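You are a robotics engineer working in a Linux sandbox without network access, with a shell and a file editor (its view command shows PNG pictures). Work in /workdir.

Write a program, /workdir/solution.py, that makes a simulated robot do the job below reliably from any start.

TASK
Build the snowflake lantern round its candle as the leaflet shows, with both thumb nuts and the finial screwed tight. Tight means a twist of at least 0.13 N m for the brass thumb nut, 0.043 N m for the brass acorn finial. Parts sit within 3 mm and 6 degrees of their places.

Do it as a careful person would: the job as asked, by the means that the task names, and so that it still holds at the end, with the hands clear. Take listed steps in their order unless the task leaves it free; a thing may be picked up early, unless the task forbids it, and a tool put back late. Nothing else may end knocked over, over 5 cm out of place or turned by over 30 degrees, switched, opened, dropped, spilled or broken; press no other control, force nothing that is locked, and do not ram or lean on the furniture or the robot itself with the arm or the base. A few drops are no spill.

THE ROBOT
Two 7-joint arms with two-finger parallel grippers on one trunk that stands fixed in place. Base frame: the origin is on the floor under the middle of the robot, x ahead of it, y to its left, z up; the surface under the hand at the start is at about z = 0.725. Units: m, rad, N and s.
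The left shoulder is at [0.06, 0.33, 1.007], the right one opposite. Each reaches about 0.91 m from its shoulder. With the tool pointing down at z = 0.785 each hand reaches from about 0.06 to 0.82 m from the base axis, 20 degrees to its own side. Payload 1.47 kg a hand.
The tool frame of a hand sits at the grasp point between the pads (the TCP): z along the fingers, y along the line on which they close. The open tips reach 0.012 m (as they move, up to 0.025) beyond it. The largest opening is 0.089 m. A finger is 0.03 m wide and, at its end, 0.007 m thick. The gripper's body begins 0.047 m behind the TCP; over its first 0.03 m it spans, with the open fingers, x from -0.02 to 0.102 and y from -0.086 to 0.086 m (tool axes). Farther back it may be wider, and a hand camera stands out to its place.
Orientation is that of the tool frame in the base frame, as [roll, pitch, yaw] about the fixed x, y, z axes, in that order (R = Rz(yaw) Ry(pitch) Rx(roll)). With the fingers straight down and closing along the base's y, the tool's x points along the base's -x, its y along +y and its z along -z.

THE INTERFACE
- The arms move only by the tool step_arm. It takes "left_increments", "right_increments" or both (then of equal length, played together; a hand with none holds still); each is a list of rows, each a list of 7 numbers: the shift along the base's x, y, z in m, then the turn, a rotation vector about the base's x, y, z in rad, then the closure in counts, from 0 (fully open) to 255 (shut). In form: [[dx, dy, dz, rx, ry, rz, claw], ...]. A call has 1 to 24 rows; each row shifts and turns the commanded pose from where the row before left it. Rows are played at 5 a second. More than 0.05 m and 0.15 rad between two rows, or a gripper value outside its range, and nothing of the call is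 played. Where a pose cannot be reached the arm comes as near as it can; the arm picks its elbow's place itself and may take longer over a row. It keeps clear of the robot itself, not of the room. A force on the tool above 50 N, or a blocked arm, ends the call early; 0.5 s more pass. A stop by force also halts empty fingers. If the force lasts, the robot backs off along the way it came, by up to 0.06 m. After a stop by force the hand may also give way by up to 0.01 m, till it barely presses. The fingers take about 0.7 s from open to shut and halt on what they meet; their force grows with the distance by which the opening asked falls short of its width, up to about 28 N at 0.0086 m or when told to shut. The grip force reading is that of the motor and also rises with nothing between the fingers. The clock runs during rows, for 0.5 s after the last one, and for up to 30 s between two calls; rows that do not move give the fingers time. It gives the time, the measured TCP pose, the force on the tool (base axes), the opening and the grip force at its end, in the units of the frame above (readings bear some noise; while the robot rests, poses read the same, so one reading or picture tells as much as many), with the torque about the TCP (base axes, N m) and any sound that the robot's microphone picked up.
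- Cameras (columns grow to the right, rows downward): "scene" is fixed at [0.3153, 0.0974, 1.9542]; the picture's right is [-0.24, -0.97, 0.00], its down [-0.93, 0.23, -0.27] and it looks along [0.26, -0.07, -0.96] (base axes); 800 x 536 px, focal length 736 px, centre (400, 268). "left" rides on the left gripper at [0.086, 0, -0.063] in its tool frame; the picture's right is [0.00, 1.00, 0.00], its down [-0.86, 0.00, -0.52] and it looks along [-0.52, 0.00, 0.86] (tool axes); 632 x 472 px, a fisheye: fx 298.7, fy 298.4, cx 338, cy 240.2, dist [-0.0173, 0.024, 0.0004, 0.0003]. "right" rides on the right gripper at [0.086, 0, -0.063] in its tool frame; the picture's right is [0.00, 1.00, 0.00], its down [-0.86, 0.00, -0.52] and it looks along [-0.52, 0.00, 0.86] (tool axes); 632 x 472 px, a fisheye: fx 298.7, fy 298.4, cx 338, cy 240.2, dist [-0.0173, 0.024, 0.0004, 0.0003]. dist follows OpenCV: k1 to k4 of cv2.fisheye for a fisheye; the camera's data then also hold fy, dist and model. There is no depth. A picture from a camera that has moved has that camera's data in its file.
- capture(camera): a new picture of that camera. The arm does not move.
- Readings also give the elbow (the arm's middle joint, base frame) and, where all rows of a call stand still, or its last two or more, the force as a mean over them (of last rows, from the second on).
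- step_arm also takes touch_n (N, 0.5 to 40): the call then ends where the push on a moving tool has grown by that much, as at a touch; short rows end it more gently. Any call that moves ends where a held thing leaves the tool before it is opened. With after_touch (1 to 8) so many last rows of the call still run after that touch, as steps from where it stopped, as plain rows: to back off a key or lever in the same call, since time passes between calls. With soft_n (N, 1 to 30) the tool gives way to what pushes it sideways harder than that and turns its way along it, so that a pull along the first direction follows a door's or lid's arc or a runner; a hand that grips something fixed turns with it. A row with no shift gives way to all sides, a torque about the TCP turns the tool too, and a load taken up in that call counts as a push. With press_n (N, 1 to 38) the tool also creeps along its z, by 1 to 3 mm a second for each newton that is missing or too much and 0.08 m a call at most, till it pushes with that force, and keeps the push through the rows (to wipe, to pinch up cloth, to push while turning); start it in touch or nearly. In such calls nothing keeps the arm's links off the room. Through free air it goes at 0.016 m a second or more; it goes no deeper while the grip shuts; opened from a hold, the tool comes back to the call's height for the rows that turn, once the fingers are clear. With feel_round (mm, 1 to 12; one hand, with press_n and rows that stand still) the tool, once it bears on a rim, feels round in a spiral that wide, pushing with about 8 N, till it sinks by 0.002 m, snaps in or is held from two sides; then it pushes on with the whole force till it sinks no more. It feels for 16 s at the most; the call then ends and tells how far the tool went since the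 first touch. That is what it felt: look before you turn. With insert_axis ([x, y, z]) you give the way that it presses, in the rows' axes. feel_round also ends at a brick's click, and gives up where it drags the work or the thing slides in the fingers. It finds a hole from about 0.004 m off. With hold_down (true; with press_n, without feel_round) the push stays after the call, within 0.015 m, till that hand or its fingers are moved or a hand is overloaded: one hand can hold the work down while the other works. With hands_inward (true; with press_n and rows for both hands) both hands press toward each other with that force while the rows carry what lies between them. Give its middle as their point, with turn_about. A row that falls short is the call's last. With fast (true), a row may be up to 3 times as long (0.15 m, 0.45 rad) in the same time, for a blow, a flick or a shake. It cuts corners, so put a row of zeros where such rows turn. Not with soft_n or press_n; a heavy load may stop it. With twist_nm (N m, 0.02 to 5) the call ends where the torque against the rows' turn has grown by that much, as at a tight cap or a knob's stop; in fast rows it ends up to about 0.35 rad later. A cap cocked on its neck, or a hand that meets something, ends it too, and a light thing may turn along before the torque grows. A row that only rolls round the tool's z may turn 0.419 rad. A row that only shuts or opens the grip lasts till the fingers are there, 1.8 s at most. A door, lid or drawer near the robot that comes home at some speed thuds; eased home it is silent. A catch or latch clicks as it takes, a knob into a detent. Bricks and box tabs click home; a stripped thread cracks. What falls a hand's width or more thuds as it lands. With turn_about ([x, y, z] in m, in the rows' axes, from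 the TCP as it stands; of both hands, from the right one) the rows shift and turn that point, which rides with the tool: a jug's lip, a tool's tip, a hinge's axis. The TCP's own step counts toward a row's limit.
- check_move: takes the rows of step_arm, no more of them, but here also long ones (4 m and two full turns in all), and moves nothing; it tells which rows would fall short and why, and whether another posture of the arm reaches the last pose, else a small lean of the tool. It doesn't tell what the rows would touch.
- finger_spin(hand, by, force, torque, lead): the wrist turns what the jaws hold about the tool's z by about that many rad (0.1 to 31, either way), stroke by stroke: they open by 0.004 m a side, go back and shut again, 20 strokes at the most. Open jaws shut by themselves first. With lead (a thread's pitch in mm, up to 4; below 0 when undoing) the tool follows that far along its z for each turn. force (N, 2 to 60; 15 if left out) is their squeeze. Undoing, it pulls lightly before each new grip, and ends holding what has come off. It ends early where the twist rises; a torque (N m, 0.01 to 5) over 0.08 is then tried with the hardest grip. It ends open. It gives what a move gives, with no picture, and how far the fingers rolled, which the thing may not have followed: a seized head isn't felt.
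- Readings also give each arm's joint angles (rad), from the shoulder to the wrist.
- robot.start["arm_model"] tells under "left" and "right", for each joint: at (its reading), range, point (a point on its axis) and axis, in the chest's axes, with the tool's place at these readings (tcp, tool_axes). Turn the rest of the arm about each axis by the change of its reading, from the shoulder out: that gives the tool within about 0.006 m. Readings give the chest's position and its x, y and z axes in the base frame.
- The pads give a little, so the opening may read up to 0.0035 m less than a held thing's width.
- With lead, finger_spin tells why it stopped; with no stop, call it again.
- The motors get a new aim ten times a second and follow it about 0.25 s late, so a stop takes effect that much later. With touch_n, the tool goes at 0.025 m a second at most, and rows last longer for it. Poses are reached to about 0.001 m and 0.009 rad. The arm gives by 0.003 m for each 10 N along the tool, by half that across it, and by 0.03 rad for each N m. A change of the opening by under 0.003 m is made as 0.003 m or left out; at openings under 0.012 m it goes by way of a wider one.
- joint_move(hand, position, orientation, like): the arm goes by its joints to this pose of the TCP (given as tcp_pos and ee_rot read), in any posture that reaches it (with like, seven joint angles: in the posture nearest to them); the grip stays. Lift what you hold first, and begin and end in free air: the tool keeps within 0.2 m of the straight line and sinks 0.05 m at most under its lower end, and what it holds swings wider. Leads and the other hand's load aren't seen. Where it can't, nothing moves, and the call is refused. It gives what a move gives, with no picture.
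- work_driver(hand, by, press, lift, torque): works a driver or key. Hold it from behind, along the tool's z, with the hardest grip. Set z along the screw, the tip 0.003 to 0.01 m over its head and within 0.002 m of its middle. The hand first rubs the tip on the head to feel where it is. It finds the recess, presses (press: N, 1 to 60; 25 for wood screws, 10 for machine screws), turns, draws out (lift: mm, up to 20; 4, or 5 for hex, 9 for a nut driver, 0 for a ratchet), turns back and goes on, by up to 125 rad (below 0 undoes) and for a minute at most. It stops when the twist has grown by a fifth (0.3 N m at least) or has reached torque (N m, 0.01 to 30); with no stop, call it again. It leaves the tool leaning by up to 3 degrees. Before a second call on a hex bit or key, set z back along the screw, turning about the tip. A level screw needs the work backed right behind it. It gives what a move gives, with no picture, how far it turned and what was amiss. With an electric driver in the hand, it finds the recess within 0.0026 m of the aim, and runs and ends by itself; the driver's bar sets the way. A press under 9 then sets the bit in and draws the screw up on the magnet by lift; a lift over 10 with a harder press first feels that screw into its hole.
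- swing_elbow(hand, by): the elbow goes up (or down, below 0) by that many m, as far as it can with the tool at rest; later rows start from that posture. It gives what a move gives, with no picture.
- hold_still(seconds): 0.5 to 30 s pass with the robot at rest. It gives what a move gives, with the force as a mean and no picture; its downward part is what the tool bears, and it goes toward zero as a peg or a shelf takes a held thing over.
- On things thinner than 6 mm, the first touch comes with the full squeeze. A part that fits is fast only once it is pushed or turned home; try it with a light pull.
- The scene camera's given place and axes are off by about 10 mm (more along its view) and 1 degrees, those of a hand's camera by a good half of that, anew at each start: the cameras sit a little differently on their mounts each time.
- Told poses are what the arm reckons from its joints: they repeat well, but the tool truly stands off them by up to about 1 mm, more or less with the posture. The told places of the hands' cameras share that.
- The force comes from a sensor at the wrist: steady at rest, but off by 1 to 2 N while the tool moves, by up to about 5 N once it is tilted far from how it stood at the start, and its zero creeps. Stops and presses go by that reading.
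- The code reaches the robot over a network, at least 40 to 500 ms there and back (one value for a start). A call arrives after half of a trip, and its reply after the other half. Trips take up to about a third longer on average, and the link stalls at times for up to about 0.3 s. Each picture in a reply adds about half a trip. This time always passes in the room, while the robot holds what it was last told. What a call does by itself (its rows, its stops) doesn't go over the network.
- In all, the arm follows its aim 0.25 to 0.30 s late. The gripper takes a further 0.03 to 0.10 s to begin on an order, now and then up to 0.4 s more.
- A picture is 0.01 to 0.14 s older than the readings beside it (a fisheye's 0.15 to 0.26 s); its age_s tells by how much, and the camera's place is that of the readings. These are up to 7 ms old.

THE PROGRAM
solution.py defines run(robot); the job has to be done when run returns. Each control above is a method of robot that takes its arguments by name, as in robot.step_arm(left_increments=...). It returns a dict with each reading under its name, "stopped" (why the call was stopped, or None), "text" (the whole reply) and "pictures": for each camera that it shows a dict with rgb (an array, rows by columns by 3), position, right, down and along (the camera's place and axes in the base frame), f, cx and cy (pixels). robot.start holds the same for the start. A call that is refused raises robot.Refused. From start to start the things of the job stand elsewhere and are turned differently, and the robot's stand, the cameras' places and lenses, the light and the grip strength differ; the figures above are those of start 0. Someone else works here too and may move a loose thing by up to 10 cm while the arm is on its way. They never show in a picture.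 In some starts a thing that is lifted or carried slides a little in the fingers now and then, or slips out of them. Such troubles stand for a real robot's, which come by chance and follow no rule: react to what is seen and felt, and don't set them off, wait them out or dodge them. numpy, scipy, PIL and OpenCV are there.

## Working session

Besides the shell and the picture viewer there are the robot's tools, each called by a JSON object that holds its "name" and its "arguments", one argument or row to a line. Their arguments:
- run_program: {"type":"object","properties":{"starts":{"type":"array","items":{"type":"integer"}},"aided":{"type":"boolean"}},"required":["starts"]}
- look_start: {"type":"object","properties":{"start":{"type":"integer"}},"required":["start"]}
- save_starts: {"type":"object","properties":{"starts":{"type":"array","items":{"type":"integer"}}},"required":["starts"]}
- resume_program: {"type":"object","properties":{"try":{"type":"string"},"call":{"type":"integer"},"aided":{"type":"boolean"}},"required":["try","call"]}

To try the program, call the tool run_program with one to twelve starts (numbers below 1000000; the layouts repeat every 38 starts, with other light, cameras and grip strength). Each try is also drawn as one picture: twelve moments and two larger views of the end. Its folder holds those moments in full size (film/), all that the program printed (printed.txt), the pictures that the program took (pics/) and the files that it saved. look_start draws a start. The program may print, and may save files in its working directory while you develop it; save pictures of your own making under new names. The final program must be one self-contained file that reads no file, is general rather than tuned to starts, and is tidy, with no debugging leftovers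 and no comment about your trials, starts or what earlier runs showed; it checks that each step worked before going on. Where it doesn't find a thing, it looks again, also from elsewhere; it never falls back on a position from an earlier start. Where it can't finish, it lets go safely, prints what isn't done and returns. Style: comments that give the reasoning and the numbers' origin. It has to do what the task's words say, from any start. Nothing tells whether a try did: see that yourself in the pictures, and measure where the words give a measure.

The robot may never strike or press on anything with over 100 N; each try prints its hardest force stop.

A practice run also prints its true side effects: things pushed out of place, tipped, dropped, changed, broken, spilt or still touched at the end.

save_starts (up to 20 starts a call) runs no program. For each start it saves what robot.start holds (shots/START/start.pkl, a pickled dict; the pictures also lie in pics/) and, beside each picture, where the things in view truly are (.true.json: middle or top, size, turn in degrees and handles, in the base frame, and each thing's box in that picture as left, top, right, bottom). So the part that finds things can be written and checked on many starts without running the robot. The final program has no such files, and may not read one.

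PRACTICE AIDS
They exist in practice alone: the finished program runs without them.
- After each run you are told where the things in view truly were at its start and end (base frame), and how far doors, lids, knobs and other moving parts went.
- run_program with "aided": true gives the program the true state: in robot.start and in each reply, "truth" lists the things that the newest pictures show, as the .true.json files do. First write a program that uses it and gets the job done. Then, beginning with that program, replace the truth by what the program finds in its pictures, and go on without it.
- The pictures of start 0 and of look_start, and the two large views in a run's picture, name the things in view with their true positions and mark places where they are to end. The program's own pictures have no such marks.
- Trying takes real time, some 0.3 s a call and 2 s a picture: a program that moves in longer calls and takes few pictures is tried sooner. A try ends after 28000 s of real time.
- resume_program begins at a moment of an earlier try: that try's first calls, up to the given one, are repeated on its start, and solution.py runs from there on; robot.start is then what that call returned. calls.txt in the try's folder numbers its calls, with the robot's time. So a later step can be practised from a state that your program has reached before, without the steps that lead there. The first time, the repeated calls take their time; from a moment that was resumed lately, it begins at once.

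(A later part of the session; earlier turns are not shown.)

```bash
cd /workdir; ls; wc -l src/*.py dev/*.py; cat src/10_geom.py src/20_parts.py src/30_kin.py
```

```text
dev
pics
runs
shots
solution.py
src
start0
view
   143 src/10_geom.py
   138 src/20_parts.py
   101 src/30_kin.py
   211 src/40_vision.py
   115 src/45_find.py
   140 src/50_arm.py
   133 src/60_plan.py
   262 src/65_grips.py
   140 src/70_watch.py
   302 src/80_job.py
    33 dev/ba1.py
    48 dev/ba2.py
    48 dev/ba3.py
    44 dev/ba4.py
    43 dev/base.py
     5 dev/build.py
     8 dev/hook.py
    21 dev/mock0.py
     9 dev/mont.py
    16 dev/mv.py
    22 dev/off.py
    17 dev/sh.py
    17 dev/sum.py
    17 dev/survey.py
     6 dev/t1.py
    21 dev/t10.py
    47 dev/t11.py
    12 dev/t12.py
    10 dev/t13.py
     6 dev/t14.py
     5 dev/t15.py
    16 dev/t16.py
    24 dev/t17.py
    12 dev/t18.py
     4 dev/t19.py
    12 dev/t2.py
    14 dev/t3.py
     6 dev/t4.py
    23 dev/t5.py
     7 dev/t6.py
    11 dev/t7.py
     5 dev/t8.py
    14 dev/t9.py
    16 dev/top.py
    12 dev/tr.py
    84 dev/trace.py
    83 dev/vis.py
    48 dev/vis0.py
  2531 total
from collections import Counter
from contextlib import suppress
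from functools import lru_cache
from itertools import product

import cv2
import numpy as np
from scipy import ndimage
from scipy.spatial.transform import Rotation

MM = 1e-3
UP = np.array([0., 0., 1.])


# ---------------------------------------------------------------- poses (4 x 4 matrices)

def unit(v):
    return v / np.maximum(np.linalg.norm(v, axis=-1, keepdims=True), 1e-12)


def wrap(angle, period=2 * np.pi):
    return (angle + period / 2) % period - period / 2


def rotation(vector):
    return Rotation.from_rotvec(np.asarray(vector, float)).as_matrix()


def rotvec(R):
    return Rotation.from_matrix(R[:3, :3]).as_rotvec()


def pose(p=(0, 0, 0), R=None):
    T = np.eye(4)
    T[:3, 3] = p
    if R is not None:
        T[:3, :3] = R
    return T


def upright(x, y, z, yaw=0.):
    return pose((x, y, z), rotation(yaw * UP))


def nudge(d):
    """The pose of a shift d[:3] and a turn d[3:]."""
    return pose(d[:3], rotation(d[3:]))


def inv(T):
    return pose(-T[:3, :3].T @ T[:3, 3], T[:3, :3].T)


def apply(T, points):
    return np.asarray(points, float) @ T[:3, :3].T + T[:3, 3]


def shifted(T, d):
    return pose(T[:3, 3] + d, T[:3, :3])


def yaw_of(T):
    return np.arctan2(T[1, 0], T[0, 0])


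def tilt_of(T):
    return np.arccos(np.clip(abs(T[2, 2]), 0, 1))


def heading(angle):
    return np.array([np.cos(angle), np.sin(angle), 0.])


# ---------------------------------------------------------------- shapes

def box(x0, x1, y0, y1, z0, z1):
    """A convex solid is a pair of like polygons, bottom and top. Sizes are given in mm."""
    ring = [(x0, y0), (x1, y0), (x1, y1), (x0, y1)]
    return np.array([[(x, y, z) for x, y in ring] for z in (z0, z1)], float) * MM


def lathe(profile, at=(0, 0), sides=20):
    """Solids of a (radius, height) profile in mm; with four sides the radius is the half width."""
    a = (np.arange(sides) + .5) * 2 * np.pi / sides
    grow = 2 ** .5 if sides == 4 else 2 / (1 + np.cos(np.pi / sides))
    rings = [np.c_[at[0] + r * grow * np.cos(a), at[1] + r * grow * np.sin(a), np.full(sides, z)] * MM
             for r, z in profile]
    return [np.array(pair) for pair in zip(rings, rings[1:]) if pair[1][0, 2] > pair[0][0, 2]]


def fourfold(*solids):
    return [s @ rotation(k * np.pi / 2 * UP).T for k in range(4) for s in solids]


class Shape:
    """A union of convex solids, with points strewn along their edges."""

    def __init__(self, solids, spacing=3 * MM, counts=None):
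        self.solids, self.planes, edges = solids, [], []
        for low, top in solids:
            k, middle = len(low), (low.mean(0) + top.mean(0)) / 2
            faces = [(low[i], np.cross(top[(i + 1) % k] - low[i], top[i] - low[(i + 1) % k])) for i in range(k)]
            faces += [(ring[0], np.cross(ring[1] - ring[0], ring[2] - ring[1])) for ring in (low, top)]
            normals = [unit(n) * np.sign(n @ (p - middle)) for p, n in faces]
            self.planes.append(np.array([[*n, n @ p] for n, (p, _) in zip(normals, faces)]))
            for i in range(k):
                j = (i + 1) % k
                edges += [(low[i], low[j], normals[i], normals[k]), (top[i], top[j], normals[i], normals[k + 1]),
                          (low[j], top[j], normals[i], normals[j])]
        a, b, n1, n2 = map(np.array, zip(*edges))
        if counts is None:
            counts = np.maximum(1, np.round(np.linalg.norm(b - a, axis=1) / spacing)).astype(int)
        self.counts = counts
        e = np.repeat(np.arange(len(a)), counts)
        t = np.concatenate([(np.arange(n) + .5) / n for n in counts])
        self.points = a[e] + t[:, None] * (b - a)[e]
        self.along, self.n1, self.n2 = unit(b - a)[e], n1[e], n2[e]
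        owner = np.repeat(np.arange(len(solids)), [3 * s.shape[1] for s in solids])[e]
        self.hulls = [np.r_[solid.reshape(-1, 3), self.points[owner == k][::4]] for k, solid in enumerate(solids)]

    def depth(self, eye, points):
        """Where the rays from eye through the points first meet the shape (1 = at the point, inf = never)."""
        rays, first = points - eye, np.full(len(points), np.inf)
        for planes in self.planes:
            speed = rays @ planes[:, :3].T
            t = (planes[:, 3] - planes[:, :3] @ eye) / np.where(abs(speed) < 1e-12, 1e-12, speed)
            enter, leave = np.where(speed < 0, t, -np.inf).max(1), np.where(speed >= 0, t, np.inf).min(1)
            first = np.where((enter < leave) & (leave > 0), np.minimum(first, enter), first)
        return first

    def outline(self, eye):
        """The points that stand against the background as seen from eye, and the way out at each."""
        rays = self.points - eye
        i = np.flatnonzero((rays * self.n1).sum(1) * (rays * self.n2).sum(1) < 0)
        out = unit(np.cross(self.along[i], rays[i]))
        out *= np.sign((out * (self.n1[i] + self.n2[i])).sum(1))[:, None]
        pixel = np.linalg.norm(rays[i], axis=1, keepdims=True) / 300
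        free = np.ones(len(i), bool)
        for gap in (.5, 3.):
            free &= np.isinf(self.depth(eye, self.points[i] + gap * pixel * out))
        return i[free], out[free]


# ---------------------------------------------------------------- the hand's shape

def finger_reach(opening):
    """How far the tips stand beyond the TCP: they swing on 54 mm links (found by touching the table)."""
    return np.sqrt(0.05415 ** 2 - (opening / 2 - 0.00937) ** 2) - 0.02845


def both_fingers(opening, *solids):
    """Solids given from the inner edge of a finger's tip, placed on both fingers."""
    return [(s + [0, opening / 2, finger_reach(opening)]) * [1, side, 1] for side in (1, -1) for s in solids]


@lru_cache
def finger_tips(opening):
    """Pad, plate and rib of the fingers, as the hand's camera sees them."""
    return Shape(both_fingers(opening, box(-14.4, 13.4, 0, 1.2, -37, -2.53), box(-16, 16.1, 1.2, 7.02, -38, -3.55),
                              box(-8.1, 8.2, 7.02, 13.93, -38, -12.68)), spacing=1.5 * MM)


@lru_cache
def hand_cover(opening):
    """What the fingers and their links hide from the camera, with a margin."""
    return Shape(both_fingers(opening, box(-17, 17, -1, 9, -30, 0), box(-17, 17, -1, 15, -62, -20),
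                              box(-22, 22, 2, 45, -85, -45)), spacing=1.)


def skin(solids, spacing=14 * MM):
    """Points all over the boxes that bound some solids."""
    points = []
    for solid in solids:
        low, high = solid.min((0, 1)), solid.max((0, 1))
        axes = [np.linspace(a, b, 1 + int(np.ceil((b - a) / spacing))) for a, b in zip(low, high)]
        grid = np.stack(np.meshgrid(*axes), -1).reshape(-1, 3)
        points.append(grid[((grid == low) | (grid == high)).any(1)])
    return np.concatenate(points)


@lru_cache
def hand_skin(opening):
    """The whole hand, measured in pictures of the other hand: fingers, links, body, camera, stalk, cable box."""
    wide = 53 + 33 * opening / 0.089
    return skin(both_fingers(opening, box(-15.5, 15.5, 0, 7.3, -12, 0), box(-15.5, 15.5, 0, 14.5, -38, -12),
                             box(-16, 16, 0, 30, -58, -38))
                + [box(-16, 16, -wide, wide, -80, -36 - 20 * opening / 0.089), box(-25, 35, -53, 53, -120, -47),
                   box(-40, 40, -50, 50, -200, -120), box(75, 110, -16, 16, -100, -63),
                   box(35, 80, -6, 6, -125, -90), box(-57, -25, -20, 20, -120, -80)])


# ---------------------------------------------------------------- the parts
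# All sizes were measured in the hands' pictures and by touch. A part's origin is the middle of its foot.

TABLE = 0.725


def ring(radius, z, n=8):
    return np.array([radius * heading(a) + z * UP for a in np.arange(n) * 2 * np.pi / n]) * MM


class Kind:
    """turns: how often the outline repeats round z (0: it is round). core: points that lie in it however it is
    turned. halo: points that lie beside it. hold: the width between the fingers, the height at which they take it
    and how far their tips go past that. extra: solids that are in the way, but not of its colour."""

    def __init__(self, colour, solids, turns, core, halo, hold=(0, 0, 0), spacing=3, extra=()):
        self.colour, self.shape, self.turns = colour, Shape(solids, spacing * MM), turns
        self.core, self.halo = np.vstack(core), np.vstack(halo)
        self.width, self.held_at, self.depth = np.array(hold) * MM
        self.blocks = np.array([(s.min((0, 1)), s.max((0, 1))) for s in [*solids, *extra]])
        self.skin, self.height = skin([*solids, *extra]), self.shape.points[:, 2].max()
        self.radius = np.linalg.norm(self.shape.points[:, :2], axis=1).max()


BASE_TOP, SEAT_FLOOR, POST_TOP, STUD_TOP = 20 * MM, 13 * MM, 146 * MM, 170 * MM
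POST_AT = 56 * MM    # posts, studs, the rim's holes and the panes' grooves lie this far from the middle, each way
SLOTS, SLOT_FLOOR = np.array([-72, -24, 24, 72]) * MM, 6 * MM   # along the holder's y
ROOF_PLUG, ROOF_STUD = 8.1 * MM, 72 * MM
THREAD = 6 * MM      # a nut or the finial drops over its stud till this much is left to be screwed

STUDS = [box(53, 59, 53, 59, 146, 170), box(-59, -53, -59, -53, 146, 170)]
FRAME = Kind('red', [box(-74, 74, -74, 74, 2.3, 20)]
             + fourfold(box(47.2, 65, 47.2, 65, 20, 146), box(58, 65.3, -47, 47, 20, 29.2)),
             4, [ring(0, 20, 1), ring(25, 20, 4), ring(60, 20)], [ring(125, 0)], (18, 125, 15), 4, STUDS)
RIM = Kind('red', fourfold(box(40, 70.8, -70.8, 70.8, .4, 12)), 4, [ring(63, 11)], [ring(20, 0, 4), ring(118, 0, 4)],
           (31, 6.5, 5))
CAGE = Kind('red', FRAME.shape.solids + [solid + POST_TOP * UP for solid in RIM.shape.solids], 4,
            [ring(63, 157)], [ring(135, 0)], spacing=4, extra=STUDS)   # the frame once the rim is on it
HOLDER = Kind('wood', [box(-65.6, 65.6, -99.5, 99.5, 3, 28)], 2, [ring(0, 28, 1), ring(55, 28)], [ring(135, 0)])
PANE = Kind('glass', [box(-51.5, 51.5, -1.5, 1.5, 0, 124)], 2, [ring(0, 60, 1)], [ring(70, 60)], (3, 110, 14))
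CANDLE = Kind('cream', lathe([(25, 3), (25, 93)], sides=32), 0, [ring(12, z, 3) for z in (15, 50, 85)],
              [ring(45, 45)], (50, 75, 11))
ROOF = Kind('green', lathe([(38.8, 0), (38.8, 8.1), (46.1, 8.1), (46.1, 11.9), (18, 38), (18, 58.4), (14.4, 61.4)],
                           sides=4), 4, [ring(32, 18), ring(10, 48, 4)], [ring(85, 5)], (36, 49, 9), 2,
            extra=[box(-3, 3, -3, 3, 61, 72)])
NUT = Kind('brass', lathe([(10.35, 0), (10.35, 14.2)]), 0, [ring(6, 7, 5)], [ring(24, 7)], (20.8, 8.7, 6), 1.5)
FINIAL = Kind('brass', lathe([(9.8, 0), (9.8, 13), (7.5, 13), (11.5, 19.1), (11, 26.5), (1, 38.3)]), 0,
              [ring(6, 11, 5)], [ring(30, 11)], (22.9, 22, 10), 1.5)


def on_leaflet(*places):
    """Points given by how far right of the sheet's middle and how far up it they are; it leans back by 26 degrees."""
    return [np.array([(-96.5 + .438 * up, -right, .9 * up) for right, up in places]) * MM]


# The leaflet is only an obstacle. It is known by its red drawings and by the blank paper between them.
LEAFLET = Kind('red', [box(-96.5 + .487 * z, 96.5 - .2 * z, -210, 210, z, z + 18) for z in range(0, 270, 18)], 1,
               on_leaflet((-148, 207), (-48, 207), (47, 207), (145, 205), (-146, 118), (-48, 118), (-95, 28),
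                          (73, 50), (133, 50), (103, 19), (103, 82)),
               on_leaflet((-170, 50), (-30, 50), (35, 50), (175, 50), (145, 145), (-98, 150), (0, 150), (-98, 230),
                          (0, 230), (97, 230), (103, 50)), spacing=20)


class Thing:
    """A thing and its pose. What stands in the holder or sits in the lantern has that as its base, and goes with it."""

    def __init__(self, name, kind, T, base=None):
        self.name, self.kind = name, kind
        self.lost, self.failed_grips = base is None, []   # until it has been seen, its pose means nothing
        self.put(T, base)

    def put(self, T, base=None):
        self.base, self.local = base, T if base is None else inv(base.T) @ T

    @property
    def T(self):
        return self.local if self.base is None else self.base.T @ self.local

    @property
    def middle(self):
        return apply(self.T, self.kind.height / 2 * UP)

    @property
    def lies(self):
        return tilt_of(self.T) > 1

    def distance(self, points):
        """From each point to the boxes that bound the thing."""
        local, blocks = apply(inv(self.T), points)[:, None], self.kind.blocks
        return np.linalg.norm(np.maximum(np.maximum(blocks[:, 0] - local, local - blocks[:, 1]), 0), axis=2).min(1)
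# ---------------------------------------------------------------- kinematics

DOWN = np.diag([-1., 1., -1.])   # fingers down, closing along y, the camera on the near (-x) side
MAX_SHIFT, MAX_TURN = 0.04, 0.14   # per row, a little under the interface's limits
LIMB = 0.055      # half the thickness of the forearm and the wrist
STRETCH = 0.640   # from shoulder to wrist, 9 mm short of the straight arm


def tool(p, yaw=0., lean=(0, 0, 0)):
    """Fingers down, the camera looking along yaw; the whole is then leaned by a level rotation vector."""
    return pose(p, rotation(lean) @ rotation(yaw * UP) @ DOWN)


def lean_toward(direction, angle):
    """The lean that swings the finger tips toward a level direction."""
    return np.cross(unit(direction * [1, 1, 0]), UP) * angle


def yaw_and_lean(T):
    lean = lean_toward(T[:3, 2], np.arccos(np.clip(-T[2, 2], -1, 1)))
    return yaw_of(rotation(-lean) @ T[:3, :3] @ DOWN), lean


def between(A, B, laps=0, shift=MAX_SHIFT, turn=MAX_TURN):
    """Poses from A (left out) to B; laps adds whole turns of yaw, to go the long way round."""
    (yaw0, lean0), (yaw1, lean1) = yaw_and_lean(A), yaw_and_lean(B)
    spin, way = wrap(yaw1 - yaw0) + 2 * np.pi * laps, B[:3, 3] - A[:3, 3]
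    n = int(max(1, np.ceil(np.linalg.norm(way) / shift),
                np.ceil((abs(spin) + np.linalg.norm(lean1 - lean0)) / turn)))
    return [tool(A[:3, 3] + t * way, yaw0 + t * spin, lean0 + t * (lean1 - lean0)) for t in np.arange(1, n + 1) / n]


class Kinematics:
    def __init__(self, model, chest):
        self.at, self.range = np.array(model['at']), np.array(model['range'])
        self.points, self.axes = np.array(model['point']) + chest, unit(np.array(model['axis']))
        u, _, vt = np.linalg.svd(np.array(model['tool_axes']).T)
        self.tcp = pose(np.array(model['tcp']) + chest, u @ vt)
        self.shoulder = self.points[0]
        self.skew = np.cross(np.eye(3)[None], self.axes[:, None])

    def forward(self, q):
        """The tool's pose and the joints' points and axes."""
        d = (q - self.at)[:, None, None]
        turns = np.eye(3) + np.sin(d) * self.skew + (1 - np.cos(d)) * self.skew @ self.skew
        R, p, points, axes = np.eye(3), np.zeros(3), np.empty((7, 3)), np.empty((7, 3))
        for i in range(7):
            points[i], axes[i] = R @ self.points[i] + p, R @ self.axes[i]
            R = R @ turns[i]
            p = points[i] - R @ self.points[i]
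        return pose(p, R) @ self.tcp, points, axes

    def solve(self, T, q, steps=8, raise_elbow=False):
        """The joints nearest to q that reach T, limits aside; None if there are none."""
        q = np.array(q, float)
        for _ in range(steps):
            now, points, axes = self.forward(q)
            error = np.r_[T[:3, 3] - now[:3, 3], .3 * rotvec(T[:3, :3] @ now[:3, :3].T)]
            if np.linalg.norm(error) < .3 * MM:
                return q
            J = np.c_[np.cross(axes, now[:3, 3] - points), .3 * axes].T
            if raise_elbow:   # with the third joint at zero the elbow stands straight up
                J[:, 2] = 0
            step = J.T @ np.linalg.solve(J @ J.T + 1e-5 * np.eye(6), error)
            q += step / max(1, abs(step).max() / .4)
        return None

    def slack(self, q):
        """How far the joints are from their ends, in rad. Past 2.75 the elbow folds the hand into the arm."""
        return min((q - self.range[:, 0]).min(), (self.range[:, 1] - q).min(), 2.75 - q[3])

    def stretch(self, q):
        points = self.forward(q)[1]
        return np.linalg.norm(points[5] - points[1])

    def posture(self, T):
        """The elbow-up joints that reach T, or None."""
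        side, out = np.sign(self.axes[0, 2]), T[:3, 3] - 0.247 * T[:3, 2] - self.shoulder
        if np.linalg.norm(out) > 0.74:   # upper arm, forearm and wrist offset add up to 0.725 m
            return None
        azimuth = np.arctan2(out[1], out[0])
        seed = [side * azimuth, .5, 0, 1.6, 0, 1.1, -side * (np.pi + yaw_and_lean(T)[0] - azimuth)]
        q = self.solve(T, seed, 20, raise_elbow=True)
        return None if q is None else np.r_[q[:6], wrap(q[6])]

    def follow(self, q, poses):
        """The joints along a path, or None; like the robot, it takes the least joint motion."""
        trail = []
        for T in poses:
            q = self.solve(T, q)
            if q is None or self.slack(q) < .03:
                return None
            trail.append(q)
        return trail

    def limbs(self, q):
        """The middles of balls of LIMB radius that cover the forearm and the wrist."""
        T, points, _ = self.forward(q)
        return np.r_[np.linspace(points[3], points[5], 6), [apply(T, -0.245 * UP)]]
```

```bash
cd /workdir; cat src/50_arm.py src/60_plan.py
```

```text
# ---------------------------------------------------------------- one arm

class Setback(Exception):
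    """Something did not go as planned; the step may be tried again."""


class Failure(Exception):
    """Something went wrong that another try won't mend."""


def claw_for(opening):
    """The closure that gives an opening, from readings of the empty gripper."""
    return float(np.interp(opening / MM, [0, 8.1, 18.7, 25.5, 32.8, 36.9, 54.1, 88.9],
                           [255, 230, 200, 180, 160, 150, 100, 0]))


class Arm:
    def __init__(self, robot, side):
        self.robot, self.side = robot, side
        self.kin = Kinematics(robot.start['arm_model'][side], np.array(robot.start['chest position']))
        self.mount, self.balance = MOUNT, np.ones(3)
        self.held, self.grasp = None, None   # the thing in the fingers and its pose in the tool's frame
        self.read(robot.start)
        self.claw = claw_for(self.opening)

    def read(self, reply):
        position, angles, self.joints, self.force, self.torque = (
            np.array(reply[f'{self.side}_{key}'])
            for key in ('tcp_pos', 'ee_rot', 'joint angles', 'ft_force', 'wrist_torque'))
        self.at = pose(position, Rotation.from_euler('xyz', angles).as_matrix())
        self.opening, self.stopped = reply[f'{self.side}_opening'], reply['stopped']
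        if self.held:
            self.held.put(self.at @ self.grasp)

    def rows(self, poses):
        return [[*map(float, b[:3, 3] - a[:3, 3]), *map(float, rotvec(b[:3, :3] @ a[:3, :3].T)), self.claw]
                for a, b in zip([self.at] + poses, poses)]

    def step(self, rows, **options):
        self.read(self.robot.step_arm(**{self.side + '_increments': rows}, **options))
        # The pads give by up to 3.5 mm; a pane is thinner than that, but reads its own width.
        if self.held and self.opening < max(self.held.kind.width - 8 * MM, 1.5 * MM):
            name, self.held.lost, self.held = self.held.name, True, None
            raise Setback(f'the {name} slipped out of the fingers')

    def rest(self, rows=3, **options):
        self.step([[0.] * 6 + [self.claw]] * rows, **options)

    def play(self, poses, **options):
        """Go through the poses. True if the arm got there, False if a stop that was asked for ended it."""
        rows, ends = self.rows(poses + poses[-1:]), poses + poses[-1:]   # the last row lets the arm settle
        for first in range(0, len(rows), 24):
            self.step(rows[first:first + 24], **options)
            if self.stopped:
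                if options:
                    return False
                raise Setback(f'the {self.side} arm was stopped: {self.stopped}')
            miss = inv(self.at) @ ends[min(first + 24, len(rows)) - 1]
            if np.linalg.norm(miss[:3, 3]) > 8 * MM or np.linalg.norm(rotvec(miss)) > .06:
                raise Setback(f'the {self.side} arm fell short of its path')
        return True

    def move(self, T, step=MAX_SHIFT, **options):
        path = between(self.at, T, shift=step)
        if self.kin.follow(self.unwound(), path[::-4][::-1]) is None:
            raise Setback(f'a move is out of the reach of the {self.side} arm')
        return self.play(path, **options)

    def shift(self, d, step=MAX_SHIFT, **options):
        return self.move(shifted(self.at, d), step, **options)

    def lower(self, depth, step=1 * MM, force=3):
        """Go down till something is touched; True if it was. Less than 3 N is lost in the sensor's noise."""
        return not self.shift(-depth * UP, step, touch_n=force)

    def settle(self, T, point=(0, 0, 0)):
        """Go to T and take out what the arm misses it by, judged at a point of the tool's frame."""
        self.move(T, 10 * MM)
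        for _ in range(4):
            error = apply(T, point) - apply(self.at, point)
            if np.linalg.norm(error[:2]) < .35 * MM:
                return
            self.shift(error * [1, 1, 0])

    def unwound(self):
        """The joints, or where the shoulder's first and third have wound themselves up against each other (as they
        do when the upper arm passes the vertical) those of the plain posture."""
        q = self.kin.posture(self.at) if abs(self.joints[2]) > 1.2 else None
        if q is None:
            return self.joints
        return np.r_[q[:6], np.clip(self.joints[6] + wrap(q[6] - self.joints[6]), -2.95, 2.95)]

    def jump(self, joints):
        """Take up another posture with the tool where it is."""
        self.read(self.robot.joint_move(hand=self.side, position=self.at[:3, 3].tolist(), like=joints.tolist(),
                                        orientation=Rotation.from_matrix(self.at[:3, :3]).as_euler('xyz').tolist()))

    def raise_elbow(self):
        """From move to move the elbow wanders to one side; the plans count on it standing up."""
        posture = self.kin.posture(self.at)
        if posture is not None:
            sunk = self.kin.forward(posture)[1][3] - self.kin.forward(self.joints)[1][3]
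            if np.linalg.norm(sunk) > 0.05:
                self.read(self.robot.swing_elbow(hand=self.side, by=max(0.02, 2 * float(sunk[2]))))

    def open(self, opening):
        claw, self.held = claw_for(min(opening, 0.089)), None
        if abs(claw - self.claw) > 1:
            self.claw = claw
            self.rest(2)

    def close(self):
        self.claw = 255.
        self.rest(1)
        self.rest(2)

    @property
    def load(self):
        """Points all over the held thing, in the tool's frame."""
        return apply(self.grasp, self.held.kind.skin) if self.held else np.zeros((0, 3))

    def hold(self, thing, T):
        self.held, self.grasp = thing, inv(self.at) @ T
        thing.put(T)

    def spin(self, **options):
        """Screw on what lies between the fingers. Gives how far they rolled, and whether the twist was reached."""
        reply = self.robot.finger_spin(hand=self.side, **options)
        self.read(reply)
        self.claw = claw_for(self.opening)
        return reply['fingers rolled'], 'torque asked' in str(self.stopped)

    def look(self):
        return View(self.robot.capture(camera=self.side)['pictures'][self.side], self)

    def reaches(self, poses):
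        """The robot's own verdict on a path, which knows how the arms and the trunk keep apart."""
        every = int(np.ceil(len(poses) / 24))
        verdict = self.robot.check_move(**{self.side + '_increments': self.rows(poses[::-every][::-1])})
        return not any('fall short' in key for key in verdict)
# ---------------------------------------------------------------- keeping clear

class Room:
    """The things on the table, and how to get about between them."""

    def __init__(self, robot):
        self.arms = Arm(robot, 'left'), Arm(robot, 'right')
        self.things = []

    def others(self, *but):
        return [thing for thing in self.things if thing not in but and not (thing.base or thing).lost]

    def gap(self, points, but=(), most=0.06):
        """From each point to the nearest thing."""
        gap = np.full(len(points), most)
        for thing in self.others(*but):
            near = np.linalg.norm(points - thing.middle, axis=1) < np.hypot(thing.kind.radius, thing.kind.height / 2) + most
            if near.any():
                gap[near] = np.minimum(gap[near], thing.distance(points[near]))
        return gap

    def clearance(self, arm, poses, joints, opening, but=(), load=np.zeros((0, 3))):
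        """At each pose, how far the hand, its load (points in the tool's frame) and the arm are from any thing.
        It is 0 where they are too near the table."""
        hand = hand_skin(round(opening, 3))
        points = np.array([apply(T, np.r_[hand, load]) for T in poses])
        limbs = np.array([arm.kin.limbs(q) for q in joints])
        gap = np.minimum(self.gap(points.reshape(-1, 3), but).reshape(len(poses), -1).min(1),
                         self.gap(limbs.reshape(-1, 3), most=2 * LIMB).reshape(len(poses), -1).min(1) - LIMB)
        low = points[:, :len(hand), 2] < TABLE + np.where(hand[:, 2] > 0, 0, 10) * MM
        gap[low.any(1) | (limbs[..., 2].min(1) < TABLE + LIMB + 0.01)] = 0
        return gap

    def room_for(self, arm, poses, joints):
        """The clearance of the hand as it is now."""
        return self.clearance(arm, poses, joints, arm.opening, [arm.held], arm.load)

    def effort(self, arm, T, rise, opening, but, reserve=0.):
        """How awkward it is to work at T and to come and go by the way rise: little room, a stretched arm or a
        joint near its end. Infinite where it can't be done."""
        poses, joints = [shifted(T, t * rise) for t in (1, 0, .5)], []
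        for P in poses:
            joints.append(arm.kin.posture(P))
            if joints[-1] is None or arm.kin.slack(joints[-1]) < .2 or arm.kin.stretch(joints[-1]) > STRETCH - reserve:
                return np.inf
        gap = self.clearance(arm, poses, joints, opening, but).min()
        if gap < 4 * MM:
            return np.inf
        return (max(0, 1 - gap / 0.025) + max(0, max(map(arm.kin.stretch, joints)) - 0.62) / 0.04
                + max(0, 1 - min(map(arm.kin.slack, joints))) / 3)

    def raised(self, arm, T, height):
        """T at a height, drawn toward the shoulder as far as the arm's length asks."""
        T = shifted(T, max(0, height - T[2, 3]) * UP)
        inward = unit((arm.kin.shoulder - T[:3, 3]) * [1, 1, 0])
        for _ in range(30):
            q = arm.kin.posture(T)
            if q is not None and arm.kin.stretch(q) <= STRETCH:
                break
            T = shifted(T, 0.01 * inward)
        return T

    def routes(self, arm, goal):
        """Paths to a pose, with their joints: straight where it is near, else over the top of everything."""
        hangs = (arm.at[2, 3] - apply(arm.at, arm.load)[:, 2]).max(initial=0.03)
        tops = [apply(t.T, t.kind.skin)[:, 2].max() for t in self.others(arm.held) if t.kind is not LEAFLET]
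        safe = max([TABLE + STUD_TOP] + tops) + 0.035 + hangs
        near = np.linalg.norm((goal[:3, 3] - arm.at[:3, 3])[:2]) < 0.12 or min(goal[2, 3], arm.at[2, 3]) > safe
        turn = np.sign(wrap(yaw_and_lean(goal)[0] - yaw_and_lean(arm.at)[0])) or 1
        stops = [[]] * int(near) + [[self.raised(arm, T, safe + more) for T in (arm.at, goal)] for more in (0, 0.06)]
        # Where the leaflet is in the way of a turning hand, the turn is made nearer to the robot.
        inward = 0.12 * unit((arm.kin.shoulder - (arm.at[:3, 3] + goal[:3, 3]) / 2) * [1, 1, 0])
        a, b = stops[-2]
        stops.append([a, shifted(a, inward), shifted(b, inward), b])
        for via in stops:
            via = [arm.at, *via, goal]
            for laps in (0, -turn, turn):   # the last joint may have to go the long way round
                legs = [(start, end, laps * (k == len(via) // 2 - 1)) for k, (start, end) in enumerate(zip(via, via[1:]))]
                path = [T for leg in legs if leg[2] or abs(leg[0] - leg[1]).max() > 1e-4 for T in between(*leg)] or [goal]
                joints = arm.kin.follow(arm.unwound(), path)
                if joints is not None and arm.kin.slack(joints[-1]) > .1:
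                    yield path, joints
                    break

    def unwind(self, arm):
        """Only a move by joints unwinds the shoulder. The hand swings out in it, so it waits till there is room."""
        joints = np.linspace(arm.joints, arm.unwound(), 12)
        if abs(joints[0] - joints[-1]).max() > 0:
            if self.room_for(arm, [arm.kin.forward(q)[0] for q in joints], joints).min() > 0.035:
                with suppress(arm.robot.Refused):
                    arm.jump(joints[-1])

    def travel(self, arm, goal):
        """Go to a pose in free air."""
        self.unwind(arm)
        arm.raise_elbow()
        tight = []
        for path, joints in self.routes(arm, goal):
            gaps = self.room_for(arm, path, joints)
            # Only near its ends need a path come close to anything.
            ends = np.min([[np.linalg.norm(T[:3, 3] - E[:3, 3]) for T in path] for E in (arm.at, goal)], 0)
            share = (gaps / np.minimum(0.03, 0.004 + ends / 4)).min()
            if share >= 1 and arm.reaches(path):
                return arm.play(path)
            tight.append((share, path))
        for share, path in sorted(tight, key=lambda route: -route[0]):
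            if .3 < share < 1 and arm.reaches(path):
                return arm.play(path)
        raise Setback(f'no free way for the {arm.side} arm')

    def back_away(self, arm):
        """Draw the hand straight back, or its load straight up, till it is clear of everything."""
        for _ in range(9):
            if arm.at[2, 3] > TABLE + 0.08 and self.room_for(arm, [arm.at], [arm.joints])[0] > 0.012:
                return
            with suppress(Setback):   # at the arm's full length there may be no further way back
                arm.shift(0.02 * (UP if arm.held else -arm.at[:3, 2]), 10 * MM)

    def facing(self, arm, p, turn):
        """Fingers down at p, the camera looking outward and then turned right by so much. The last joint has its
        ends just where that turn is nil."""
        out = np.asarray(p) - arm.kin.shoulder
        return tool(p, np.arctan2(out[1], out[0]) - turn)

    def park(self, arm):
        """To the arm's own side, out of the other one's way."""
        home = self.facing(arm, (0.36, 0.55 * np.sign(arm.kin.shoulder[1]), 1.06), np.pi / 2)
        if np.linalg.norm(arm.at[:3, 3] - home[:3, 3]) > 0.01:
            self.travel(arm, home)

    def use(self, arm):
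        """One arm works at a time."""
        self.park(self.arms[arm is self.arms[0]])
```

```bash
cd /workdir; cat src/65_grips.py
```

```text
# ---------------------------------------------------------------- choosing grips

ORDER = (CANDLE, PANE, RIM, NUT, ROOF, FINIAL)   # as on the leaflet
HOVER = 0.045   # the hand stands this far back from a grip while it looks


def backed(T, distance):
    return T @ pose((0, 0, -distance))


def opening_for(kind):
    """Room to spare on either side; more for the candle, and for a pane, which leans in its slot."""
    return kind.width + (0.026 if kind in (CANDLE, PANE) else 0.018)


def way_out(thing, T):
    """The shift by which the hand comes to a grip and leaves it. A pane has to go along its own plane."""
    return 0.038 * unit(UP - T[2, 1] * T[:3, 1]) if thing.kind is PANE else -HOVER * T[:3, 2]


def grips(thing, arm, lean=0., roll=0., skew=0.):
    """Tool poses that hold a thing. lean turns them about the line on which the fingers close, so the pads stay
    flat on it; above 0 it lowers the camera. roll turns them across that, as a lying thing or a loose pane allows.
    skew turns them from square to a lying thing, which the pads then turn straight."""
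    kind, own, depth = thing.kind, yaw_of(thing.T), thing.kind.depth
    quarters = np.arange(4) * np.pi / 2
    if thing.lies:
        depth = min(depth, 5 * MM) if kind.colour == 'brass' else depth
        places = [(np.zeros(3), np.arctan2(thing.T[1, 2], thing.T[0, 2]) + skew + flip) for flip in (0, np.pi)]
    elif kind is FRAME:
        places = [(POST_AT * 2 ** .5 * heading(a + np.pi / 4), own + b) for a in quarters for b in quarters]
    elif kind is RIM:
        places = [(55.4 * MM * heading(a), own + a + b) for a in quarters for b in (np.pi / 2, -np.pi / 2)]
    elif kind.turns:
        places = [(np.zeros(3), own + a) for a in np.arange(kind.turns) * 2 * np.pi / kind.turns]
    else:
        out = thing.middle - arm.kin.shoulder
        places = [(np.zeros(3), np.arctan2(out[1], out[0]) + a) for a in np.arange(12) * np.pi / 6]
    reach, half = finger_reach(kind.width), opening_for(kind) / 2 + 7.3 * MM
    floor = thing.T[2, 3] + 39.5 * MM if kind is ROOF else TABLE + 1.5 * MM   # the roof's slope begins at 38 mm
    for point, yaw in places:
        held = apply(thing.T, point + kind.held_at * UP)
        pivot = apply(thing.T, 11 * MM * UP) if kind is PANE else held   # a pane tips about its slot
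        T = backed(tool(held - pivot, yaw, lean_toward(heading(yaw), lean)), reach - depth)
        T = pose(pivot, rotation(roll * heading(yaw))) @ T
        # Where a finger's corner would be too low, the thing is taken nearer to that corner.
        short = floor - apply(T, [(x, y, reach) for x in (-0.016, 0.016) for y in (-half, half)])[:, 2].min()
        if short > 0 and lean:
            aside = min(8 * MM, short / abs(np.sin(lean)))
            T, short = T @ pose((-np.sign(lean) * aside, 0, 0)), short - aside * abs(np.sin(lean))
        if short < depth - 2.5 * MM or not thing.lies:
            yield shifted(T, max(0, short) * UP)


def gripped(thing, T):
    """A thing's pose in the frame of the tool that has closed on it at T: the pads centre it and turn it square."""
    kind, grasp = thing.kind, inv(T) @ thing.T
    point = kind.held_at * UP
    if kind in (RIM, FRAME):   # held by the bar or post next to the TCP
        tcp = inv(grasp)[:3, 3]
        point = point + np.round(tcp / POST_AT).clip(-1, 1) * [1, 1, 0] * (55.4 * MM if kind is RIM else POST_AT)
    across = grasp[1, :3]   # the closing line in the thing's own frame
    square = np.round(across) if kind.turns else unit(across * [1, 1, 0])
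    held = apply(grasp, point) * [1, 0, 1]
    R = grasp[:3, :3] @ rotation(np.cross(square, across))
    return pose(held - R @ point, R)


def tool_poses(kind, seat, grasp):
    """The tool's poses that bring a thing, held by grasp, to a seat: one for each way round that it fits."""
    if kind.turns:
        ways, first = 2 if kind is RIM else kind.turns, 0
    else:   # the hand with the candle only passes between the posts when it is square to them
        ways, first = 4 if kind is CANDLE else 8, yaw_of(seat) - yaw_and_lean(seat @ inv(grasp))[0]
    return [seat @ upright(0, 0, 0, first + 2 * np.pi * k / ways) @ inv(grasp) for k in range(ways)]


def by_effort(ways):
    return sorted((way for way in ways if way[0] < np.inf), key=lambda way: way[0])


class Planner(Room):
    """Which arm takes a thing, and how. Parts go into the lantern with the fingers straight down; what can't be
    taken so, because it lies or is far off, is first put down at a better spot."""

    frame = None
    reserve = 0.   # of the arm's length, kept back while the job is only thought through

    def built(self, kind=None):
        return [thing for thing in self.things if thing.base is self.frame and kind in (None, thing.kind)]

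    def next_part(self):
        """Of like parts the farthest that can go straight in goes first, since it has the least choice of seats."""
        for kind in ORDER:
            loose = sorted((thing for thing in self.things if thing.kind is kind and thing.base is not self.frame),
                           key=lambda thing: -thing.middle[0])
            if loose:
                found = [thing for thing in loose if thing in self.others()]
                return next((thing for thing in found if self.direct(thing)), (found or loose)[0])
        return None

    def seats(self, kind):
        """The empty places for a kind of part, in the frame's own frame."""
        rim_top = POST_TOP + RIM.height
        places = {CANDLE: [pose(SEAT_FLOOR * UP)], RIM: [pose(POST_TOP * UP)],
                  PANE: [upright(0, 0, 0, k * np.pi / 2) @ pose((0, POST_AT, BASE_TOP)) for k in range(4)],
                  NUT: [pose((k * POST_AT, k * POST_AT, rim_top)) for k in (1, -1)],
                  ROOF: [pose((rim_top - ROOF_PLUG) * UP)], FINIAL: [pose((rim_top - ROOF_PLUG + ROOF.height) * UP)]}
        return [seat for seat in places[kind]
                if all(np.linalg.norm((thing.local - seat)[:2, 3]) > 0.02 for thing in self.built(kind))]

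    def headroom(self, kind, seat):
        """From a seat up to where the part's foot is 12 mm over the studs."""
        return 12 * MM + (ROOF_STUD - ROOF.height if kind is FINIAL else STUD_TOP + 2 * MM - seat[2, 3])

    def seatings(self, arm, thing, grasp, known=None):
        """(effort, tool pose, seat) for the ways in which an arm can put a thing in, the best first."""
        known, ways, kind = {} if known is None else known, [], thing.kind
        but = [thing, *self.built(), *[self.frame] * (kind is NUT)]   # the fingers come near these by design
        for seat in self.seats(kind):
            for T in tool_poses(kind, self.frame.T @ seat, grasp):
                key = (arm.side, *np.round(T[:3].ravel(), 3))
                if key not in known:
                    known[key] = self.effort(arm, T, self.headroom(kind, seat) * UP, kind.width, but, self.reserve)
                ways.append((known[key], T, seat))
        return by_effort(ways)

    def picks(self, thing, leans=(0.,), rolls=(0.,), skews=(0.,)):
        """(effort, arm, tool pose) for the ways of taking a thing, the best first."""
        return by_effort((self.effort(arm, T, way_out(thing, T), opening_for(thing.kind), [thing])
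                          + abs(lean) + 4 * abs(roll) + 2 * abs(skew)
                          + sum(np.linalg.norm(rotvec(inv(T) @ failed)) < .6 for failed in thing.failed_grips), arm, T)
                         for arm, lean, roll, skew in product(self.arms, leans, rolls, skews)
                         for T in grips(thing, arm, lean, roll, skew))

    def direct(self, thing):
        """The best (arm, tool pose) to take a thing and put it straight in, or None. A pane can't be stood anywhere
        else; where it is far off it is tipped by the 3 degrees that its slot allows, or taken with a lean."""
        known = {}
        tries = [((0.,), (0.,))] + [((0., -.2, .2, -.4, .4), (0., -.055, .055))] * (thing.kind is PANE)
        for leans, rolls in [] if thing.lies else tries:
            ways = [(effort + more, arm, T) for effort, arm, T in self.picks(thing, leans, rolls)
                    for more, _, _ in self.seatings(arm, thing, gripped(thing, T), known)[:1]]
            if ways:
                return by_effort(ways)[0][1:]
        return None

    def free_spots(self, thing, avoid=()):
        """Places on the near part of the table with room round them; first those near the thing and in the reach of
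        both arms. avoid holds further points to keep off."""
        spots = np.array([(x, y, TABLE) for x in np.arange(0.3 + thing.kind.radius, 0.66, 0.02)
                          for y in np.arange(-0.5, 0.51, 0.02)])
        room = self.gap(spots, [thing], 0.3)
        if len(avoid):
            room = np.minimum(room, np.linalg.norm(spots[:, None, :2] - avoid[:, :2], axis=2).min(1))
        room -= thing.kind.height / 2 if thing.lies else thing.kind.radius
        cost = (np.linalg.norm(spots[:, :2] - [0.42, 0], axis=1) + .6 * np.linalg.norm(spots - thing.middle, axis=1)
                - 3 * np.minimum(room, 0.12))
        chosen = []
        for k in np.argsort(cost):
            if room[k] > 0.04 and all(np.linalg.norm(spots[k] - spot) > 0.07 for spot in chosen):
                chosen.append(spots[k])
        return chosen[:25]

    def puttings(self, arm, thing, grasp, rest, spot):
        """Tool poses that set a held thing down at a spot, resting as it does in the pose rest; the best first."""
        rest = shifted(rest, -apply(rest, thing.kind.height / 2 * UP) * [1, 1, 0] - TABLE * UP)
        poses = [upright(*spot, yaw) @ rest @ inv(grasp) for yaw in np.arange(12) * np.pi / 6]
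        return [T for _, T in by_effort(
            (self.effort(arm, shifted(T, 1 * MM * UP), -HOVER * T[:3, 2], opening_for(thing.kind), [thing]), T)
            for T in poses)]

    def relay(self, thing, then, stand=False, avoid=()):
        """(arm, grip, pose of the tool at which to let go) that bring a thing to where then() holds, or None.
        To stand a lying thing up, the hand takes it leaned one way and sets it down leaned the other way."""
        was, rest = thing.T, upright(0, 0, TABLE) if stand or not thing.lies else thing.T
        if stand:
            ways = [way for way in self.picks(thing, [.55, -.92]) if way[2][:3, 2] @ was[:3, 2] < 0]
        else:
            ways = self.picks(thing) or self.picks(thing, [-.3, .3, -.55, .55, -.8, -.92])
            if thing.lies and not ways:
                ways = self.picks(thing, [0., -.3, -.55, .55, -.8, -.92], [0., -.12, .12, -.22, .22], [0., -.3, .3])
        ways = by_effort(way for arm in self.arms for way in [way for way in ways if way[1] is arm][:2])
        try:
            for spot in self.free_spots(thing, avoid) if ways else []:
                for _, arm, T in ways:
                    for put in self.puttings(arm, thing, inv(T) @ was, rest, spot)[:4]:
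                        thing.put(put @ inv(T) @ was)
                        if then():
                            return arm, T, put
        finally:
            thing.put(was)
        return None

    def plan(self, thing):
        """(arm, grip, where to put the thing down or None if it goes straight to its seat)."""
        def direct():
            return self.direct(thing)

        def stood():
            return self.relay(thing, direct, stand=True)

        if thing not in self.others():
            raise Setback(f'the {thing.name} has not been found')
        way = direct()
        if way:
            return *way, None
        if thing.kind is not PANE:
            way = thing.lies and stood() or self.relay(thing, stood if thing.lies else direct)
        if not way:
            raise Setback(f'no way to bring the {thing.name} to its place')
        return way

    def rehearse(self, shift=np.zeros(3), blockers=(), swept=()):
        """Think the whole job through, with the blockers put aside and the frame shifted. True if it can be done."""
        saved, self.reserve = [(thing, thing.T, thing.base) for thing in self.things], 6 * MM
        try:
            for thing in blockers:
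                way = self.relay(thing, lambda: True, avoid=swept)
                if not way:
                    return False
                thing.put(way[2] @ inv(way[1]) @ thing.T)
            self.frame.put(shifted(self.frame.T, shift))
            while thing := self.next_part():
                arm, grip, put = self.plan(thing)
                if put is None:
                    thing.put(self.frame.T @ self.seatings(arm, thing, gripped(thing, grip))[0][2], self.frame)
                else:
                    thing.put(put @ inv(grip) @ thing.T)
            return True
        except Setback:
            return False
        finally:
            self.reserve = 0.
            for thing, T, base in sorted(saved, key=lambda entry: entry[2] is not None):
                thing.put(T, base)

    def plan_drag(self):
        """A short drag of the frame to where the job can be done, as (arm, grip, shift, small parts in its way,
        points of the ground that it sweeps). Within 0.58 m of a shoulder an arm serves all four sides."""
        frame, ways = self.frame, []
        panes = np.mean([thing.middle for thing in self.things if thing.kind is PANE], axis=0)
        shoulder = min((arm.kin.shoulder for arm in self.arms), key=lambda p: np.linalg.norm(p - panes))
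        foot = apply(frame.T, FRAME.skin[FRAME.skin[:, 2] < 0.01])
        for shift in [length * heading(k * np.pi / 12) for length in np.arange(0.03, 0.34, 0.02) for k in range(24)]:
            goal, length = frame.T[:3, 3] + shift, np.linalg.norm(shift)
            if goal[0] > 0.38 and np.linalg.norm((goal - shoulder)[:2]) < 0.58:
                swept = np.concatenate([foot + t * shift for t in np.linspace(0, 1, 2 + int(length / 0.03))])
                blockers = [thing for thing in self.others(frame, *self.built())
                            if thing.distance(swept).min() < min(0.02, thing.distance(foot).min() - 2 * MM)]
                if not any(thing.kind in (HOLDER, PANE, LEAFLET) for thing in blockers):
                    room = self.gap(foot + shift, [frame, *self.built(), *blockers]).min()
                    ways.append((length + 0.1 * len(blockers) - room, shift, blockers, swept))
        picks = self.picks(frame)
        for _, shift, blockers, swept in by_effort(ways)[:40]:
            for _, arm, T in picks:
                if all(self.effort(arm, shifted(T, t * shift), HOVER * UP, opening_for(FRAME), [frame, *blockers]) < np.inf
                       for t in (1, .5)):
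                    if self.rehearse(shift, blockers, swept):
                        return arm, T, shift, blockers, swept
                    break
        return None
```

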